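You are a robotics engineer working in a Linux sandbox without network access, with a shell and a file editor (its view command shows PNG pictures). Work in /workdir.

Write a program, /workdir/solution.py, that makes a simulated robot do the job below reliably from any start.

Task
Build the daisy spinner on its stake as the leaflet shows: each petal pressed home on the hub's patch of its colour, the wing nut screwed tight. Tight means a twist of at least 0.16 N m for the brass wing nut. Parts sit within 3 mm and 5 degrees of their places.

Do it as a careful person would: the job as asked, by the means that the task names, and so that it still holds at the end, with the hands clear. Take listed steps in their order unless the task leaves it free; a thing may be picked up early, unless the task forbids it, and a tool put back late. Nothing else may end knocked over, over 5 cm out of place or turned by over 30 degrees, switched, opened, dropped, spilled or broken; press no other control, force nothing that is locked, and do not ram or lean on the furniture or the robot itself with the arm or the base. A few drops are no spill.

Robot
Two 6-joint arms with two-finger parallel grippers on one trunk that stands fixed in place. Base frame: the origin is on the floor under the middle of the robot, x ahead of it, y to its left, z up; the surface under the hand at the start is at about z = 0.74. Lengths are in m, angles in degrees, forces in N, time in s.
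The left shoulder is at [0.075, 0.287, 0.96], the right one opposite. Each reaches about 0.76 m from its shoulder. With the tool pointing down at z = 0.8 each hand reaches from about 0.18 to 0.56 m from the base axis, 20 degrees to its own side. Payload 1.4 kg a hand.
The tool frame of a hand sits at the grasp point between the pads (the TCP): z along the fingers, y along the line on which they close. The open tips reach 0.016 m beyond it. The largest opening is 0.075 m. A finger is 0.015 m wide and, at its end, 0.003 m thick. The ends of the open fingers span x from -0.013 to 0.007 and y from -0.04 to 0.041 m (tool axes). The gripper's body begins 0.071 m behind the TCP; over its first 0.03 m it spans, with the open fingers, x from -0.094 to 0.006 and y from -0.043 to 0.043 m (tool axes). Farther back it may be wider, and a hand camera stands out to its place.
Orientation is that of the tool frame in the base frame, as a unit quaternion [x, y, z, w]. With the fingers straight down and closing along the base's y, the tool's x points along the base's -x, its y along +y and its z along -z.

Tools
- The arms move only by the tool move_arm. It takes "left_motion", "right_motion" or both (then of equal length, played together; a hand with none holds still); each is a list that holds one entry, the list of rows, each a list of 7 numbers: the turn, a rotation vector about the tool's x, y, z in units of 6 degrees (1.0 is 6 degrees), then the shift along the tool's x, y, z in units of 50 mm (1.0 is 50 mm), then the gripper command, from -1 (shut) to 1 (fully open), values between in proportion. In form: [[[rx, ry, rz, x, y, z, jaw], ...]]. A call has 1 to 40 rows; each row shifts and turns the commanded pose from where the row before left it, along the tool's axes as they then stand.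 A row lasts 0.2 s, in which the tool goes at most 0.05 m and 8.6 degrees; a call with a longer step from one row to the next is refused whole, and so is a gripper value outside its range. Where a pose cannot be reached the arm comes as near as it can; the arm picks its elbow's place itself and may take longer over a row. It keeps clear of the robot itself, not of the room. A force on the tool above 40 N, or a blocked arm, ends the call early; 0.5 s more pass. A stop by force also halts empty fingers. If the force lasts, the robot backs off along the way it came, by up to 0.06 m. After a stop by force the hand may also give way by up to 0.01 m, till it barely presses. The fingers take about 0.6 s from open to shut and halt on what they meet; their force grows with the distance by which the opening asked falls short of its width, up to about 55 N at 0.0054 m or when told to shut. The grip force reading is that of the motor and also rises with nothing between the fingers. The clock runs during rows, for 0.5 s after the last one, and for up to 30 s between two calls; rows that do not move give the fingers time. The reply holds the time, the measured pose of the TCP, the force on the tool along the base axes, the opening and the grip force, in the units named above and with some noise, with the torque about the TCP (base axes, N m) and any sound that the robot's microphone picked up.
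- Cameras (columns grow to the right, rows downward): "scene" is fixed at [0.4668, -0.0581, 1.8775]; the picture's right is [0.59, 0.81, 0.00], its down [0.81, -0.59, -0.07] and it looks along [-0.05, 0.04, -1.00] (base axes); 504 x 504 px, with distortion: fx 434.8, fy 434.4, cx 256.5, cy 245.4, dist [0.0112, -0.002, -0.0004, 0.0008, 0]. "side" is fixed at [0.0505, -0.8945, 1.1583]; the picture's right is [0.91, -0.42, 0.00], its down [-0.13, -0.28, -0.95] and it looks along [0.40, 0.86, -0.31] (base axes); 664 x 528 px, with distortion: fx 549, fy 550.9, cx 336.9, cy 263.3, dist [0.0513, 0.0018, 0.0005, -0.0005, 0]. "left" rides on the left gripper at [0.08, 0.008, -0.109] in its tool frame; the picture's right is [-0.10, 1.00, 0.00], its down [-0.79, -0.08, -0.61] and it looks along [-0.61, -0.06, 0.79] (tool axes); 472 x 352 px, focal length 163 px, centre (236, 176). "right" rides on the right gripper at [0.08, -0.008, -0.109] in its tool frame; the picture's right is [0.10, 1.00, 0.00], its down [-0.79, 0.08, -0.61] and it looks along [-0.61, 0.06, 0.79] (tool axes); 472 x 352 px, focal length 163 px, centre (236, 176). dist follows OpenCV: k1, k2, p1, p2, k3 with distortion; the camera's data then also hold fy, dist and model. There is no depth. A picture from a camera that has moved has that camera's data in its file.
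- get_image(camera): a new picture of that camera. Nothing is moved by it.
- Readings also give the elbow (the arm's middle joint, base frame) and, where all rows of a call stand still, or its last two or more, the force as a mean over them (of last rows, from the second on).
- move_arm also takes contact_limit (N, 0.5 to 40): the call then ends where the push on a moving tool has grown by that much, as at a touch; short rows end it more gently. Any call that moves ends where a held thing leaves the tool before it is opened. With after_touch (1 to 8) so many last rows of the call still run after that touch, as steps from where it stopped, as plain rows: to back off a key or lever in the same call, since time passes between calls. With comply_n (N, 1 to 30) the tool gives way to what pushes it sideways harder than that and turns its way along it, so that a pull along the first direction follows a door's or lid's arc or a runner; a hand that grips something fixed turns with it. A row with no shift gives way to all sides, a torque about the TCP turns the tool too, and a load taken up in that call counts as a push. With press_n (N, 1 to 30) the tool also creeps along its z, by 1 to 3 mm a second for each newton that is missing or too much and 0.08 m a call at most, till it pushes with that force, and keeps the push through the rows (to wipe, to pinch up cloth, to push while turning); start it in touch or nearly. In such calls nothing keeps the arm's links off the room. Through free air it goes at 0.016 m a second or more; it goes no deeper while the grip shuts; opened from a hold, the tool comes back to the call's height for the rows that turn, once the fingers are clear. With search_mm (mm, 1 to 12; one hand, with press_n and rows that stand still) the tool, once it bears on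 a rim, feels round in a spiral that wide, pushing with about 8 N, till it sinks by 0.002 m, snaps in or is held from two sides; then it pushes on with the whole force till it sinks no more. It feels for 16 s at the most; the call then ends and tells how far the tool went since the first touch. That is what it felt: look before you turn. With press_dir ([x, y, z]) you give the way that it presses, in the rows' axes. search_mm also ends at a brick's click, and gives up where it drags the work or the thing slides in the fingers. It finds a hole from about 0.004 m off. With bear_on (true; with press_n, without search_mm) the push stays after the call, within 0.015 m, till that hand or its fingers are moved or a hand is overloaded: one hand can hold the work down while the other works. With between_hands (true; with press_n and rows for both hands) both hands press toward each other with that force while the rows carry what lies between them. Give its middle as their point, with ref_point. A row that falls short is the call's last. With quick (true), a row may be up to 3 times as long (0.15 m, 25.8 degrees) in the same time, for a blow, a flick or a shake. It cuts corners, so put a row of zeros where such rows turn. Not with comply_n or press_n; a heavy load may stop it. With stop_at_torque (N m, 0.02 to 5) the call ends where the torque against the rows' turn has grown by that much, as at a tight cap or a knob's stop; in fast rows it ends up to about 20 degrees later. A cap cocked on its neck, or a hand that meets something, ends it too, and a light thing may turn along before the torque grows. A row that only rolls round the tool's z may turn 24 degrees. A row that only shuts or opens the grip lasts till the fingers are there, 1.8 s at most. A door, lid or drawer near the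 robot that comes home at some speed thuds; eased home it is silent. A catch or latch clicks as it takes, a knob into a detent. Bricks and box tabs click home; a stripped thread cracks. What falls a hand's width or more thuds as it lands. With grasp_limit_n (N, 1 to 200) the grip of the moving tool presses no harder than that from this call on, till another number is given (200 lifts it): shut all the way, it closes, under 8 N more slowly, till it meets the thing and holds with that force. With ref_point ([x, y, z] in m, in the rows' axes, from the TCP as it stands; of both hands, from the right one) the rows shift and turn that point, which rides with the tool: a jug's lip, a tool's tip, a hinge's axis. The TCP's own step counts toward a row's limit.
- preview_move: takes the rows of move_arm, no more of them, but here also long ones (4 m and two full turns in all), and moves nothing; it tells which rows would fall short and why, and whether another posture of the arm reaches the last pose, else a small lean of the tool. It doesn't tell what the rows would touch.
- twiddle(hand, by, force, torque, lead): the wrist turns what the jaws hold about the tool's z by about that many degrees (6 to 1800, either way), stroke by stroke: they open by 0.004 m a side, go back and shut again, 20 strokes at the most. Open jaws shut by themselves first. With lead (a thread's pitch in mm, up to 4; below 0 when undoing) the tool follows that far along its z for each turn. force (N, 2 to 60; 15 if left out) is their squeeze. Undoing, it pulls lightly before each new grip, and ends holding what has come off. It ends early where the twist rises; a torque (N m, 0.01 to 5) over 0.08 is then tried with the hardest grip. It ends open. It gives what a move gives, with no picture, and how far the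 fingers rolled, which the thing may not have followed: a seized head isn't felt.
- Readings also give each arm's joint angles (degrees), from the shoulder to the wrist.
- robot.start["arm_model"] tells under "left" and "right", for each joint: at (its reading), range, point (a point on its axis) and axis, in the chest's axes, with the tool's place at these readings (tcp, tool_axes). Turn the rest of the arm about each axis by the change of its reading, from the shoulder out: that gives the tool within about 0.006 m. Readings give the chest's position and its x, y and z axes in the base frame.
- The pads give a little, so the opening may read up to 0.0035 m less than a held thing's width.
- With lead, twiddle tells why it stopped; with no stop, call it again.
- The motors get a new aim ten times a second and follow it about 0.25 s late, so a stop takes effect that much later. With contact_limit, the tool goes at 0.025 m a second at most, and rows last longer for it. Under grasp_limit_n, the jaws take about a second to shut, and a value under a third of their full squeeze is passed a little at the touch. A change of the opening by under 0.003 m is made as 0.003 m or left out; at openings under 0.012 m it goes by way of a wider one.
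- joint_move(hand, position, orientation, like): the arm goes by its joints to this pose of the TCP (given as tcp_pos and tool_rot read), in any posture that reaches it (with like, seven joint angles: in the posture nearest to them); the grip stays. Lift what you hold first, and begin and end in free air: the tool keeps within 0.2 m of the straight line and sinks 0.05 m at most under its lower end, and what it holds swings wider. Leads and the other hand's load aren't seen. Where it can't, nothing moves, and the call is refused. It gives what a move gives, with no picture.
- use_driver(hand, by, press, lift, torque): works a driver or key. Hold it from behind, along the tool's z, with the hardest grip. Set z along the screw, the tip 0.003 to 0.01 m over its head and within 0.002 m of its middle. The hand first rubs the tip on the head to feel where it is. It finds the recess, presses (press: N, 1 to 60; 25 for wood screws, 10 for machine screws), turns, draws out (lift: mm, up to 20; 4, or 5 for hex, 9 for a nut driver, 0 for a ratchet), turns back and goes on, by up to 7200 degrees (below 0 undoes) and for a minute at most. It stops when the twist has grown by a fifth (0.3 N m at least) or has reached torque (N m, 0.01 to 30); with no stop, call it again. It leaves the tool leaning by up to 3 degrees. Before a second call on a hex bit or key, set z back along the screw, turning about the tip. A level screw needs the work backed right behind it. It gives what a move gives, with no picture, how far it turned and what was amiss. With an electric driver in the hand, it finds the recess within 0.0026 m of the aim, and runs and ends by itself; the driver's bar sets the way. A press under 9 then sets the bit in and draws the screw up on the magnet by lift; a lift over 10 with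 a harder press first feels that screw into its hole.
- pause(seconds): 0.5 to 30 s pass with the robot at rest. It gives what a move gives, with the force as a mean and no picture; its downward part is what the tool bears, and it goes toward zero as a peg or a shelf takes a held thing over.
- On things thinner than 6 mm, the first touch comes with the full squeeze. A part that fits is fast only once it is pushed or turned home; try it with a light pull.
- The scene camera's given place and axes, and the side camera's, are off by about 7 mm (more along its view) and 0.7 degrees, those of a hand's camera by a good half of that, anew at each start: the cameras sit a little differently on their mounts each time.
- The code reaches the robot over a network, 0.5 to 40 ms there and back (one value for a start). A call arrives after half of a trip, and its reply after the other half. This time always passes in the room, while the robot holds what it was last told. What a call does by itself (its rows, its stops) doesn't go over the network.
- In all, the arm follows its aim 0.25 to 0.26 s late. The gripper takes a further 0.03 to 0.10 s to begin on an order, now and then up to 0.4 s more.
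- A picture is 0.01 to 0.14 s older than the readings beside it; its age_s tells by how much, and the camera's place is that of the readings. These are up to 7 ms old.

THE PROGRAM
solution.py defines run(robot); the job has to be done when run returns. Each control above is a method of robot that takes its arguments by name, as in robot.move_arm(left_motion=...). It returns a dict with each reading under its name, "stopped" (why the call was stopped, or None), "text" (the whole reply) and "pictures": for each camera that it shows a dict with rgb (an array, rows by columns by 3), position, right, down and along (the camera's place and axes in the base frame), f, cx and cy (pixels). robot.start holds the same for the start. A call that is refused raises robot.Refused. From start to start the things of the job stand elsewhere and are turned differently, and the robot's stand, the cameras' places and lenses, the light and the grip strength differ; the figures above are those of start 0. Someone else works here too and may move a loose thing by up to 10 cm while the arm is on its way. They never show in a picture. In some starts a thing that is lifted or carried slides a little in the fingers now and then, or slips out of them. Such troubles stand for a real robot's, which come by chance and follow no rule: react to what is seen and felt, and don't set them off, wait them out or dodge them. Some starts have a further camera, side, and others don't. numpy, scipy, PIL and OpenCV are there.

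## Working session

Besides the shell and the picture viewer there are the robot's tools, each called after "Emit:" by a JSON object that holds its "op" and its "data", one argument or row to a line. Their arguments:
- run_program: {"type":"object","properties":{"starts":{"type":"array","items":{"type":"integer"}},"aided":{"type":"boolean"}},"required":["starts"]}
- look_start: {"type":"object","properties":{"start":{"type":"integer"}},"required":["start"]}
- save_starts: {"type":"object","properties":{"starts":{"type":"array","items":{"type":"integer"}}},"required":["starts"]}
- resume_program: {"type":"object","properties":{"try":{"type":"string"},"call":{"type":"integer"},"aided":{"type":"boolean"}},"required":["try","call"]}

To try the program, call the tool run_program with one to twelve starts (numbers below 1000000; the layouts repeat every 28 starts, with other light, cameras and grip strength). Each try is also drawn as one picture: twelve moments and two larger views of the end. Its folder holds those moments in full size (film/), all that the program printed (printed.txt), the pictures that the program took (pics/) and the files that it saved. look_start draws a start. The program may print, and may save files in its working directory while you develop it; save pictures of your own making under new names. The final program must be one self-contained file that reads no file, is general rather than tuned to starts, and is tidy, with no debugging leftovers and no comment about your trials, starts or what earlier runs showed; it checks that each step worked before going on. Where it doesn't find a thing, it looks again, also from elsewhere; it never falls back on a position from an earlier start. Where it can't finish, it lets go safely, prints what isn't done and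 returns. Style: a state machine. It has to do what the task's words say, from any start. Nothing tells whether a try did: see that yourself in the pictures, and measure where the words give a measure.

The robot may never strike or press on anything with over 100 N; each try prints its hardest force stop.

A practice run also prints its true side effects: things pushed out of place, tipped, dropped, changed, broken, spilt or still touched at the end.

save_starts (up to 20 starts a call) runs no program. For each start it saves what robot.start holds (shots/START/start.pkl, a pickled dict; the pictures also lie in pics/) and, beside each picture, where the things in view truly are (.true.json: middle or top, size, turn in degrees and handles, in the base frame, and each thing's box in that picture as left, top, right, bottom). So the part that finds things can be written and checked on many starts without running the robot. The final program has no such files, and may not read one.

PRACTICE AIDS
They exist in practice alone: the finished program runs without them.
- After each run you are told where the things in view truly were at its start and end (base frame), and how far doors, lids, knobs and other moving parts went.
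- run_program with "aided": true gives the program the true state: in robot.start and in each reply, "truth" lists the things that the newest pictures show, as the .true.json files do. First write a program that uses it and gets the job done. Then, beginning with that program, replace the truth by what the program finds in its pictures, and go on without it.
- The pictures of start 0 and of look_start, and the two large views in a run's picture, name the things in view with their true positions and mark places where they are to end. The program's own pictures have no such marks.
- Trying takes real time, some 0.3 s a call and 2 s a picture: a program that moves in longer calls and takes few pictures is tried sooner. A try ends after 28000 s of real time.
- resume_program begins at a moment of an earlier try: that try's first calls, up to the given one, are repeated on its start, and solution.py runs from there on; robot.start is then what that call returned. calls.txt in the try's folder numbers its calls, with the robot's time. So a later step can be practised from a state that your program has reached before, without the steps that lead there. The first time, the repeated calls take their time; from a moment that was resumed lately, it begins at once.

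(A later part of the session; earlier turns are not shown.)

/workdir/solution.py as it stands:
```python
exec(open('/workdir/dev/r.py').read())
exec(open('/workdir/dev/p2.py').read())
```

```bash
cd /workdir; ls; wc -l src/*.py; cat dev/build.sh dev/dev.sh
```

```text
dev
pics
runs
shots
solution.py
src
start0
view
    96 src/a_geom.py
    68 src/b_kin.py
   129 src/c_shape.py
   125 src/d_things.py
   256 src/e_vision.py
   211 src/f_arm.py
   495 src/g_plan.py
   220 src/h_scene.py
   141 src/i_body.py
   121 src/j_spinner.py
   166 src/k_hands.py
   290 src/l_build.py
   325 src/m_job.py
  2643 total
#!/bin/bash
# concatenates src into solution.py
cd /workdir; python3 - <<'P'
import glob
open('solution.py','w').write('\n\n\n'.join(open(f).read().strip('\n') for f in sorted(glob.glob('src/*.py')))+'\n')
P
python3 -c "exec(open('/workdir/solution.py').read())" && wc -l solution.py
#!/bin/bash
echo "exec(open('/workdir/dev/r.py').read())" > /workdir/solution.py; [ -n "$1" ] && echo "$1" >> /workdir/solution.py; cd /workdir; python3 -c "exec(open('solution.py').read())"
```

```bash
cd /workdir; cat src/a_geom.py src/f_arm.py
```

```text
import functools
import math
from dataclasses import dataclass, replace

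import cv2
import numpy as np
from scipy import ndimage
from scipy.spatial.transform import Rotation

# ---------------------------------------------------------------- geometry

MM = 0.001
DEG = math.pi / 180
X, Y, Z = np.eye(3)


def unit(v):
    v = np.asarray(v, float)
    return v / (np.linalg.norm(v, axis=-1, keepdims=True) + 1e-12)


def rot(vector):
    return cv2.Rodrigues(np.asarray(vector, float))[0]


def rotvec(R):
    return Rotation.from_matrix(R).as_rotvec()


def wrap(angle):
    return (angle + math.pi) % (2 * math.pi) - math.pi


def pose(R=None, p=(0, 0, 0)):
    T = np.eye(4)
    if R is not None:
        T[:3, :3] = R
    T[:3, 3] = p
    return T


def shift(x=0.0, y=0.0, z=0.0):
    return pose(None, (x, y, z))


def turn(axis, angle):
    return pose(rot(np.asarray(axis, float) * angle))


def inv(T):
    return pose(T[:3, :3].T, -T[:3, :3].T @ T[:3, 3])


def apply(T, points):
    return np.asarray(points, float) @ T[:3, :3].T + T[:3, 3]


def twist(T):
    """A small pose as six numbers: rotation vector, then shift."""
    return np.r_[rotvec(T[:3, :3]), T[:3, 3]]


def untwist(v):
    return pose(rot(v[:3]), v[3:])


def between(A, B, s):
    R = A[:3, :3] @ rot(s * rotvec(A[:3, :3].T @ B[:3, :3]))
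    return pose(R, (1 - s) * A[:3, 3] + s * B[:3, 3])


def gap(A, B):
    """Distance and angle between two poses."""
    return (float(np.linalg.norm(A[:3, 3] - B[:3, 3])),
            float(np.linalg.norm(rotvec(A[:3, :3].T @ B[:3, :3]))))


def angle_between(a, b):
    return math.acos(float(np.clip(unit(a) @ unit(b), -1, 1)))


def heading(v):
    return math.atan2(v[1], v[0])


def frame(z, x, p=(0, 0, 0)):
    """The pose at p with this z axis and its x axis as near to x as can be."""
    z = unit(z)
    x = unit(np.asarray(x, float) - z * (z @ x))
    return pose(np.column_stack([x, np.cross(z, x), z]), p)


def cross_matrix(v):
    return np.array([[0, -v[2], v[1]], [v[2], 0, -v[0]], [-v[1], v[0], 0]])


# ---------------------------------------------------------------- the arms

STIFFNESS = np.array([80.0, 80, 80, 10, 10, 10])
STICKING = np.radians([0.22, 0.75, 0.45, 0.35, 0.35, 0.35])
WIDEST = 0.075
MOUNTS = {'left': untwist(np.array([-0.4965, -0.5473, 1.6016, 0.08, 0.0079, -0.1092])),
          'right': untwist(np.array([-0.5335, -0.4837, 1.4155, 0.08, -0.0079, -0.1088]))}
# joint offsets, shift of the arm's foot, play in the turret
USUAL_ERROR = np.r_[np.zeros(9), 0.12 * DEG]
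ERROR_SPREAD = np.r_[np.radians([1.0, 0.7, 0.7, 3, 3, 3]), 0.015, 0.015, 0.012, 0.08 * DEG]


class Setback(Exception):
    """A step did not go as planned."""


class Arm:
    """One arm. Poses are true ones: the readings' errors are learnt from the hand's camera."""

    def __init__(self, robot, side):
        self.robot, self.side = robot, side
        self.error, self.mount, self.sightings = USUAL_ERROR.copy(), MOUNTS[side], []
        self.table_colour, self.stretch = None, 0.0
        self.slack, self.bias, self.lead = 0.0, np.zeros(6), np.zeros(6)
        self.joints, self.snaps = None, 0
        self.take(robot.start)
        self.command, self.opening = self.read_pose, WIDEST

    def take(self, reply):
        side = self.side
        self.reply = reply
        self.snaps += 'snap' in str(reply.get('heard', ''))
        self.read_pose = pose(Rotation.from_quat(reply[side + '_tool_rot']).as_matrix(), reply[side + '_tcp_pos'])
        self.width = reply[side + '_gripper_width']
        self.force = np.array(reply.get(side + '_mean force', reply[side + '_wrist_force']))
        self.moment = np.array(reply[side + '_moment'])
        angles, k = np.radians(reply[side + '_joint angles']), SIDES[side]
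        q = np.array([-k * angles[0], angles[1], angles[3] - 90 * DEG, angles[4],
                      k * (angles[5] - 90 * DEG), -k * angles[6]])
        weights = np.r_[[1.0] * 3, [4.0] * 3]
        miss = twist(inv(forward(side, q)) @ self.read_pose) * weights
        J = jacobian(side, q) * weights[:, None]
        q += np.linalg.solve(J.T @ J + np.eye(6), J.T @ miss)
        if self.joints is not None:
            self.slack = float(np.clip(self.slack + (q[0] - self.joints[0]) / max(self.error[9], 0.03 * DEG), -1, 1))
        self.joints = q

    def true_pose(self, q, slack, error=None):
        error = self.error if error is None else error
        q = q + error[:6]
        q[0] -= slack * error[9]
        return shift(*error[6:9]) @ forward(self.side, q)

    @property
    def pose(self):
        return self.true_pose(self.joints, self.slack)

    def solve(self, T):
        """The joint readings at which the tool truly is at T."""
        return inverse(self.side, shift(*-self.error[6:9]) @ T) - self.error[:6]

    def room(self, q):
        """How far the joints are from their nearest limit. The elbow must stay bent, as it reads and as it truly is."""
        spare = (LONGEST_SPAN - span_of(q) - self.stretch * np.cos(q[..., 0])) * DEG / (1.5 * MM)
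        return np.nan_to_num(np.minimum(np.minimum(q - LOW, HIGH - q).min(-1), spare), nan=-1.0)

    def distance(self, points):
        """How far points are from the turret's axis."""
        return np.linalg.norm(points[..., :2] - TURRET[:2] * (1, SIDES[self.side]), axis=-1)

    def reaches(self, T, spare=0.0):
        return self.room(self.solve(T)) > spare * DEG

    # seeing

    def look(self):
        data = self.robot.get_image(camera=self.side)['pictures'][self.side]
        blockers = [(hand_shape_seen(self.width), inv(self.mount))]
        picture = Picture(data, self.pose @ self.mount, blockers, self.table_colour)
        picture.joints, picture.slack = self.joints, self.slack
        return picture

    def find_mount(self):
        """Finds where the camera sits on the hand, from the outline of the fingers."""
        picture = self.look()
        picture.blockers = []
        shape, expected = fingers_shape(self.width), self.pose @ self.mount @ inv(MOUNTS[self.side])
        T, _ = fit(shape, expected, [picture], leeway(0.3, 0.3, 4, 4), COARSE + FINE)
        self.mount = inv(T) @ picture.pose
        return likeness(shape, T, picture)[0]

    def learn(self, picture, seen, firmness, truly):
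        """Corrects the readings' errors by a thing that was seen at one pose and is known to be at another."""
        doubt = np.linalg.inv(firmness) + np.linalg.inv(leeway(0.15, 0.12, 0.4, 0.4))
        weights = np.linalg.inv(np.linalg.cholesky(doubt))
        self.sightings.append((picture.joints, picture.slack, self.mount @ inv(picture.pose) @ seen, inv(truly), weights))

        def misses(error):
            return np.array([w @ twist(back @ self.true_pose(q, slack, error) @ held)
                             for q, slack, held, back, w in self.sightings])

        for _ in range(3):
            now = misses(self.error)
            J = np.stack([(misses(self.error + 1e-3 * step) - now) / 1e-3 for step in np.diag(ERROR_SPREAD)], 2)
            trust = 1 / np.sqrt(1 + np.sum(now ** 2, 1) / 24) if len(now) > 3 else np.ones(len(now))
            J, now = (J * trust[:, None, None]).reshape(-1, 10), (now * trust[:, None]).ravel()
            off = (self.error - USUAL_ERROR) / ERROR_SPREAD
            self.error = self.error - ERROR_SPREAD * np.linalg.solve(J.T @ J + np.eye(10), J.T @ now + off)
        self.stretch = max(0.0, (forward(self.side, HOME) - forward(self.side, HOME + self.error[:6]))[0, 3])

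    # moving

    def rows(self, commands):
        rows, at = [], self.command
        for T in commands:
            distance, angle = gap(at, T)
            count = max(1, math.ceil(max(distance / 0.048, angle / (8.3 * DEG))))
            for step in [between(at, T, (i + 1) / count) for i in range(count)]:
                move = twist(inv(at) @ step)
                rows.append([float(v) for v in np.r_[move[:3] / (6 * DEG), move[3:] / 0.05, 2 * self.opening / WIDEST - 1]])
                at = step
        return rows

    def play(self, commands, **options):
        """Sends commanded poses, one to a row."""
        rows = self.rows(commands)
        self.command = commands[-1]
        for first in range(0, len(rows), 40):
            reply = self.robot.move_arm(**{self.side + '_motion': [rows[first:first + 40]]}, **options)
            self.take(reply)
            if reply['stopped'] or 'out of reach' in reply['text']:
                self.command, self.lead = self.read_pose, np.zeros(6)
                raise Setback(f"the {self.side} arm was stopped: {reply['stopped'] or 'out of reach'}")

    def commands(self, way, force=None, torque=None):
        """The commands that take the soft, sticking joints along a way while the tool pushes."""
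        commands, at = [], self.joints.copy()
        at[0] -= self.slack * self.error[9]
        for q in way:
            going = abs(q - at) > 0.03 * DEG
            self.lead = np.where(going, np.sign(q - at) * (STICKING + np.eye(6)[0] * self.error[9]), self.lead)
            at = np.where(going, q, at)
            aim = q + self.lead + self.bias
            if force is not None:
                R = self.true_pose(q, 0)[:3, :3]
                wrench = np.r_[R.T @ (np.zeros(3) if torque is None else torque), R.T @ force]
                aim = aim + jacobian(self.side, q + self.error[:6]).T @ wrench / STIFFNESS
            commands.append(forward(self.side, np.clip(aim, LOW - 2.5 * DEG, HIGH + 2.5 * DEG)))
        return commands

    def follow(self, way, free=True, **options):
        """Goes along a list of joint readings; in free air it learns how the joints hang."""
        self.play(self.commands(list(way) + [way[-1]]), **options)
        if free:
            wanted = way[-1] + np.eye(6)[0] * self.slack * self.error[9]
            self.bias = np.clip(self.bias + 0.4 * np.clip(wanted - self.joints, -0.6 * DEG, 0.6 * DEG), -2 * DEG, 2 * DEG)

    def line(self, T, pace, start=None):
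        """The joint readings along a straight line, at this pace in m/s."""
        start = self.pose if start is None else start
        distance, angle = gap(start, T)
        count = max(1, math.ceil(max(distance, 0.2 * angle) / (0.2 * pace)))
        way = [self.solve(between(start, T, (i + 1) / count)) for i in range(count)]
        if self.room(np.array(way)).min() < min(-1.5 * DEG, self.room(self.joints) - 0.5 * DEG):
            raise Setback(f'the {self.side} arm cannot reach along that line')
        return way

    def move(self, T, pace=0.1, free=True):
        self.follow(self.line(T, pace), free)

    def settle(self, T, within=0.6 * MM):
        """Goes to a pose in free air, and tries again while the joints stick short of it."""
        for _ in range(4):
            self.move(T, 0.04)
            if np.linalg.norm((apply(self.pose, TIP * Z) - apply(T, TIP * Z)) * (1, 1, 0.4)) < within:
                break

    def push(self, poses, force):
        """Pushes with a force while it goes through some poses, one to a row."""
        self.play(self.commands([self.solve(T) for T in poses], force))

    def arc(self, goal, start=None):
        """The joint readings of an even swing of all joints."""
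        start = self.joints if start is None else start
        count = max(1, math.ceil(abs(goal - start) @ (0.45, 0.4, 0.3, 0.2, 0.2, 0.15) / 0.055),
                    math.ceil(abs(goal - start).max() / (7 * DEG)))
        return [start + (goal - start) * (i + 1) / count for i in range(count)]

    def allowed(self, way):
        """Whether the robot will go this way, as far as its own body is concerned."""
        rows = self.rows([forward(self.side, q) for q in way])[:40]
        return 'fall short' not in self.robot.preview_move(**{self.side + '_motion': [rows]})['text']

    def grip(self, opening, force=None):
        """Moves the fingers. A part that shifts between them may halt them once."""
        self.opening = float(np.clip(opening, 0, WIDEST))
        options = {} if force is None else {'grasp_limit_n': force}
        try:
            self.play([self.command], **options)
        except Setback:
            self.play([self.command], **options)


def hand_shape_seen(opening):
    """What the hand's camera sees of the hand."""
    shape = Shape()
    for side in (-1, 1):
        shape.loft(*finger_sections(side, opening))
    return shape.box(-95, 8, -46, 46, -101, -61).drum(36, -200, -101, 8, (-44, 0)).done()
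```

```bash
cd /workdir; cat src/b_kin.py src/c_shape.py src/d_things.py
```

```text
# -------------------------------------------------------------- kinematics
# Joints here: turret, shoulder, elbow, wrist pitch, wrist swing, roll; all
# zero with the upper arm upright and the forearm and tool pointing ahead.

SIDES = {'left': 1, 'right': -1}
TURRET = np.array([0.06, 0.3, 0.96])
SHOULDER_OUT, UPPER_ARM, FOREARM, WRIST = 0.02, 0.264, (0.245, 0.06), 0.074
WRIST_TO_TCP = np.array([0.044, 0.0, 0.1663])
TOOL_AT_ZERO = np.array([[0.0, 0, 1], [0, 1, 0], [-1, 0, 0]])
LOW = np.radians([-145, -85, -66, -85, -80, -115])
HIGH = np.radians([145, 115, 82, 85, 80, 115])
HOME, LONGEST_SPAN = np.radians([0, 10, 0, 80, 0, 0]), 0.512


def links(side, q):
    """Each joint's place and axis, and the tool's pose."""
    R = rot(Z * q[0])
    places = [TURRET * (1, SIDES[side], 1)]
    axes = [Z, R[:, 1], R[:, 1], R[:, 1]]
    places.append(places[-1] + R[:, 0] * SHOULDER_OUT)
    for angle, link in zip(q[1:4], ((0, 0, UPPER_ARM), (FOREARM[0], 0, FOREARM[1]), (WRIST, 0, 0))):
        R = R @ rot(Y * angle)
        places.append(places[-1] + R @ link)
    axes.append(R[:, 2])
    R = R @ rot(Z * q[4])
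    axes.append(R[:, 0])
    places.append(places[-1])
    R = R @ rot(X * q[5]) @ TOOL_AT_ZERO
    return np.array(places), np.array(axes), pose(R, places[-1] + R @ WRIST_TO_TCP)


def forward(side, q):
    return links(side, q)[2]


def inverse(side, T):
    """The joints for one or many tool poses; not numbers where a pose is beyond the arm's length."""
    w = T[..., :3, 3] - T[..., :3, :3] @ WRIST_TO_TCP - TURRET * (1, SIDES[side], 1)
    turret = np.arctan2(w[..., 1], w[..., 0])
    M = T[..., :3, :3] @ TOOL_AT_ZERO.T
    c, s = np.cos(turret)[..., None], np.sin(turret)[..., None]
    ahead, aside = c * M[..., 0, :] + s * M[..., 1, :], c * M[..., 1, :] - s * M[..., 0, :]
    swing = np.arcsin(np.clip(aside[..., 0], -1, 1))
    pitch = np.arctan2(-M[..., 2, 0], ahead[..., 0])
    roll = np.arctan2(-aside[..., 2], aside[..., 1])
    out = np.hypot(w[..., 0], w[..., 1]) - SHOULDER_OUT - WRIST * np.cos(pitch)
    up = w[..., 2] + WRIST * np.sin(pitch)
    fore = math.hypot(*FOREARM)
    c = (out * out + up * up - UPPER_ARM ** 2 - fore ** 2) / (2 * UPPER_ARM * fore)
    bend = np.arccos(np.where(abs(c) <= 1, c, np.nan))
    shoulder = np.arctan2(out, up) - np.arctan2(fore * np.sin(bend), UPPER_ARM + fore * c)
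    elbow = bend - math.atan2(*FOREARM)
    return np.stack([turret, shoulder, elbow, wrap(pitch - shoulder - elbow), swing, roll], -1)


def span_of(q):
    """The distance from the shoulder to the wrist."""
    fore = math.hypot(*FOREARM)
    return np.sqrt(UPPER_ARM ** 2 + fore ** 2 + 2 * UPPER_ARM * fore * np.cos(q[..., 2] + math.atan2(*FOREARM)))


def jacobian(side, q):
    """Turn and shift of the tool, in its own axes, for a turn of each joint."""
    places, axes, T = links(side, q)
    R = T[:3, :3]
    return np.vstack([(axes @ R).T, (np.cross(axes, T[:3, 3] - places) @ R).T])


# ------------------------------------------------------------------ shapes

def ring(radius, z, sides=24, at=(0, 0)):
    a = np.arange(sides) * 2 * math.pi / sides
    return np.column_stack([at[0] + radius * np.cos(a), at[1] + radius * np.sin(a), np.full(sides, z)])


def rectangle(x0, x1, y0, y1, z):
    return np.array([[x0, y0, z], [x1, y0, z], [x1, y1, z], [x0, y1, z]], float)


class Shape:
    """A thing made of convex pieces (given in mm), with points strung along its edges.

    A piece's paint names its colour; '' is any colour, and None means that
    its edges are not looked for.
    """

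    def __init__(self):
        self.pieces, self.corners, self.lines, self.patches = [], [], [], []

    def loft(self, *sections, paint=None):
        """Pieces between polygons that follow each other."""
        walls = []
        for A, B in zip(sections, sections[1:]):
            both = np.vstack([A, B])
            A2, B2 = np.roll(A, -1, 0), np.roll(B, -1, 0)
            caps = [np.cross(Q - Q.mean(0), np.roll(Q, -1, 0) - Q.mean(0)).sum(0) for Q in (A, B)]
            normals = unit(np.vstack([np.cross(B2 - A, B - A2), caps]))
            middles = np.vstack([(A + B + A2 + B2) / 4, A.mean(0), B.mean(0)])
            normals *= np.sign(np.sum(normals * (middles - both.mean(0)), 1))[:, None]
            self.pieces.append(np.column_stack([normals, (normals @ both.T).max(1) * MM]))
            self.corners.append(both * MM)
            self.patches.append((both * MM, paint))
            walls.append(normals)
        if paint is not None:
            count = len(sections[0])
            faces = [[walls[0][-2]] * count] + walls + [[walls[-1][-1]] * count]
            for k, Q in enumerate(sections):
                for i in range(count):
                    edges = [(Q[(i + 1) % count], faces[k + 1][i])]
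                    edges += [(sections[k - 1][i], faces[k][(i - 1) % count])] if k else []
                    for end, face in edges:
                        self.lines.append((Q[i], end, faces[k][i], face, faces[k][i] + face, paint, False))
        return self

    def box(self, x0, x1, y0, y1, z0, z1, paint=None):
        return self.loft(rectangle(x0, x1, y0, y1, z0), rectangle(x0, x1, y0, y1, z1), paint=paint)

    def drum(self, radius, z0, z1, sides=24, at=(0, 0), paint=None):
        return self.loft(ring(radius, z0, sides, at), ring(radius, z1, sides, at), paint=paint)

    def mark(self, polygon, paint='', normal=Z):
        """The outline of a patch or a hole on a face."""
        self.patches.append((polygon * MM, paint))
        for a, b in zip(polygon, np.roll(polygon, -1, 0)):
            self.lines.append((a, b, normal, normal, (a + b) / 2 - polygon.mean(0), paint, True))
        return self

    def add(self, other, T):
        """All of another shape, at a pose."""
        R, p = T[:3, :3], T[:3, 3]
        for planes in other.pieces:
            self.pieces.append(np.column_stack([planes[:, :3] @ R.T, planes[:, 3] + planes[:, :3] @ R.T @ p]))
        self.corners += [apply(T, corners) for corners in other.corners]
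        self.patches += [(apply(T, corners), paint) for corners, paint in other.patches]
        self.lines += [(R @ a + p / MM, R @ b + p / MM, R @ n1, R @ n2, R @ out, *rest) for a, b, n1, n2, out, *rest in other.lines]
        return self

    def done(self, spacing=1.5):
        self.planes = np.vstack(self.pieces)
        self.starts = np.cumsum([0] + [len(p) for p in self.pieces[:-1]])
        self.hull = np.vstack(self.corners)
        self.middle = (self.hull.min(0) + self.hull.max(0)) / 2
        self.colours = sorted({paint for _, paint in self.patches if paint})
        self.radius = np.linalg.norm(self.hull - self.middle, axis=1).max()
        if self.lines:
            a, b, *rest = (np.array(column) for column in zip(*self.lines))
            counts = np.maximum(1, np.round(np.linalg.norm(b - a, axis=1) / spacing)).astype(int)
            line = np.repeat(np.arange(len(a)), counts)
            part = np.concatenate([(np.arange(k) + 0.5) / k for k in counts])[:, None]
            self.points, self.along = (a[line] + (b - a)[line] * part) * MM, unit(b - a)[line]
            self.n1, self.n2, self.outward, self.paints, self.marked = (column[line] for column in rest)
            self.creased = np.sum(self.n1 * self.n2, 1) < 0.6
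        return self

    def cloud(self, spacing):
        """Points spread over the shape's pieces, this many mm apart at the most."""
        points = []
        for corners in self.corners:
            A, B = np.split(corners, 2)
            for s in np.linspace(0, 1, 2 + int(np.linalg.norm(A - B, axis=1).max() / MM / spacing)):
                section = A + s * (B - A)
                for polygon in [section] + [section / 2 + section.mean(0) / 2] * (s in (0, 1)):
                    for a, b in zip(polygon, np.roll(polygon, -1, 0)):
                        points.append(np.linspace(a, b, 1 + int(np.linalg.norm(a - b) / MM / spacing), endpoint=False))
        points = np.vstack(points)
        return points[np.unique(np.round(points / (0.5 * spacing * MM)), axis=0, return_index=True)[1]]

    def distance(self, points):
        """How far points lie outside of the shape at least (below 0: inside)."""
        beyond = points @ self.planes[:, :3].T - self.planes[:, 3]
        return np.maximum.reduceat(beyond, self.starts, axis=1).min(1)

    def hides(self, eye, points, grown=-0.05 * MM, skin=0.4 * MM):
        """Which points the shape hides from the eye."""
        rays = points - eye
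        length = np.linalg.norm(rays, axis=1)
        rays /= length[:, None]
        hidden = np.zeros(len(points), bool)
        near = np.linalg.norm(np.cross(rays, self.middle - eye), axis=1) < self.radius + grown
        if near.any():
            slope = (rays[near] @ self.planes[:, :3].T).astype(np.float32) + np.float32(1e-12)
            at = (self.planes[:, 3] + grown - self.planes[:, :3] @ eye).astype(np.float32) / slope
            enter = np.maximum.reduceat(np.where(slope < 0, at, 0), self.starts, axis=1)
            leave = np.minimum.reduceat(np.where(slope > 0, at, 9), self.starts, axis=1)
            hidden[near] = ((enter < leave) & (enter < length[near, None] - skin)).any(1)
        return hidden

    def edges_seen(self, eye):
        """The edge points that show from the eye, and which of them bound a colour."""
        view = unit(eye - self.points)
        f1, f2 = np.sum(view * self.n1, 1), np.sum(view * self.n2, 1)
        outline = (f1 > 0) != (f2 > 0)
        k = np.flatnonzero(outline | ((f1 > 0.15) & (f2 > 0.15) & (self.creased | self.marked)))
        k = k[~self.hides(eye, self.points[k])]
        return k, (outline | self.marked)[k] & (self.paints[k] != '')


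# ---------------------------------------------------------------- the parts

TABLE = 0.74
PATCHES = {'red': 0, 'orange': 60, 'yellow': 120, 'green': 180, 'blue': 240, 'purple': 300}
TIP = 0.016


def finger_sections(side, opening):
    levels = ((16, -4.6, 0, 2.65), (3, -17, 0.1, 4.95), (-10.8, -29.4, 0.9, 7.5),
              (-36, -51.5, 2.3, 18), (-49, -75, 1.8, 23.3), (-65, -92, 2, 24.5))
    half = opening / MM / 2
    return [rectangle(back, 6, side * (half + inner), side * (half + outer), z) for z, back, inner, outer in levels]


def fingers_shape(opening):
    """The fingers in the tool's frame, with the edges that show against the room."""
    shape = Shape()
    for side in (-1, 1):
        shape.loft(*finger_sections(side, opening), paint='dark')
    shape.lines = [line for line in shape.lines if all(end[2] > (-50 if end[0] > 0 else -37) for end in line[:2])]
    shape.done(2)
    shape.creased[:] = False
    return shape


def palm_shape(opening):
    """The hand without its fingers: rail, wrist and camera."""
    half = max(45, opening / MM / 2 + 26)
    shape = Shape().box(-95, 8, -half, half, -76, -62).box(-95, 8, -46, 46, -101, -76).drum(36, -200, -101, 8, (-44, 0))
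    camera = Shape().box(-12.5, 12.5, -22, 22, -12.5, 12.5)
    return shape.box(-15, 80, -14, 14, -133, -121).add(camera, shift(0.093, 0, -0.127) @ turn(Y, -38 * DEG)).done()


def robot_shape():
    """The robot's platform, its trunk and the feet of its arms, in the base frame."""
    shape = Shape().box(-200, 158, -430, 430, 840, 868).box(-200, 75, -75, 75, 868, 1600)
    return shape.drum(50, 868, 1010, 12, (60, 300)).drum(50, 868, 1010, 12, (60, -300)).done()


def leaflet_shape():
    """The origin is on the table under the middle of its lower edge, and it leans back along x."""
    def level(x0, x1, z):
        return rectangle(x0, x1, -210, 210, z)

    shape = Shape().loft(level(0, 3, 2), level(150, 153, 265), paint='paper')
    return shape.loft(level(6, 193, 0), level(156, 193, 260)).done(8)


def cradle_shape():
    """The origin is on the table under the axle's place, and the stake's shaft lies along -x."""
    shape = Shape().box(-39.6, 39.6, -44.5, 44.5, 0, 5.3, 'pine').box(17, 28.1, -16.1, 16.1, 5.3, 18.8, '')
    shape.box(-170, -130.9, -29.6, 29.6, 0, 5.3, 'pine')
    for side in (-1, 1):
        shape.box(-29.1, 28.1, side * 16.1, side * 27.5, 5.3, 18.8, '')
        shape.box(-170, -130.9, side * 7.9, side * 17.6, 5.3, 17.1, '')
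    return shape.done(2.5)


def stake_shape(shape):
    """Adds the stake to a shape. The origin is on the table under the axle, and the shaft lies along -x."""
    def upright(x, half, z0, z1):
        return np.array([[x, -half, z0], [x, half, z0], [x, half, z1], [x, -half, z1]], float)

    shape.box(-25, 14.6, -14.7, 14.7, 6, 25, 'green')
    shape.loft(upright(-25, 6.8, 6.6, 19.4), upright(-228, 6.8, 6.6, 19.4), upright(-252, 0.5, 12.7, 13.7), paint='green')
    return shape.drum(9, 32.5, 37.8, paint='').drum(3.9, 25, 76, 12, paint='').drum(2.2, 76, 88.8, 12, paint='').done(2)


def rack_shape():
    """The origin is under its middle, and petals on it point along x."""
    shape = Shape().box(-60, 60, -90, 90, 0, 7.3, 'wood')
    for y in (-62, 0, 62):
        shape.box(-51.8, 29.8, y - 3.7, y + 3.7, 7.3, 22.3, '')
        for x in (-46.5, -35.5):
            shape.drum(2, 22.3, 29, 6, (x, y))
    return shape.done(4)


def hub_shape():
    """The origin is under its middle, and x points to the red patch."""
    shape = Shape().drum(44.2, 0, 11.8, 48, paint='').drum(12.1, 11.8, 23.8, paint='').mark(ring(4.2, 23.8, 12))
    shape.patches.append((shape.corners[0], 'white'))
    for colour, angle in PATCHES.items():
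        R = rot(Z * angle * DEG)
        shape.mark(rectangle(16.6, 42.8, -8, 8, 12) @ R.T, colour)
        for radius in (23.55, 34.6):
            shape.drum(2.5, 11.8, 19.6, 8, radius * R[:2, 0], paint='')
    return shape.done(2)


def petal_shape(colour):
    """The origin is under the root, between its two holes, and x points along the blade."""
    shape = Shape().box(-11.9, 33, -6.9, 6.9, 0, 11.5, colour)
    for x in (-5.5, 5.5):
        shape.mark(ring(2.87, 11.5, 10, (x, 0)))
    half = [(33.1, 7.4), (48.4, 17), (70.3, 23.55), (90.3, 22), (104.2, 13.1), (109.8, 0.8)]
    blade = np.array(half + [(x, -y) for x, y in half[::-1]])
    faces = [np.column_stack([blade, np.full(len(blade), z)]) @ rot(X * 27.7 * DEG).T + 7.2 * Z for z in (-0.9, 0.9)]
    return shape.loft(*faces, paint=colour).done()


def centre_shape():
    """The origin is under its middle."""
    shape = Shape().loft(ring(28, 0, 40), ring(28, 9.5, 40), ring(16, 14.1, 40), ring(4, 15.8, 40), paint='brown')
    shape.mark(ring(4.15, 15.8, 12)).done()
    shape.creased |= abs(shape.points[:, 2] - 9.5 * MM) < 0.1 * MM
    return shape


def nut_shape():
    """The origin is in the middle of its foot, z is its axis and the wings stand out along x."""
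    shape = Shape().drum(8.45, 0, 14, 20, paint='brass')
    wing = np.array([(7.5, 3.1), (15.05, 2.2), (19.9, 8.2), (22.7, 20.2), (18.8, 24.6), (12.7, 21.2), (7.5, 12.2)])
    for side in (-1, 1):
        shape.loft(*[np.column_stack([side * wing[:, 0], np.full(len(wing), y), wing[:, 1]]) for y in (-1.6, 1.6)],
                   paint='brass')
    return shape.done(1.2)


SHAPES = {'robot': robot_shape(), 'leaflet': leaflet_shape(), 'cradle': cradle_shape(), 'stake': stake_shape(Shape()),
          'stake in its cradle': stake_shape(cradle_shape()), 'first rack': rack_shape(), 'second rack': rack_shape(),
          'hub': hub_shape(), 'centre': centre_shape(), 'nut': nut_shape(), 'rotor': Shape().drum(142, 40, 67, 24).done(),
          'something': Shape().drum(50, 0, 30, 12).done(), **{colour: petal_shape(colour) for colour in PATCHES}}
```

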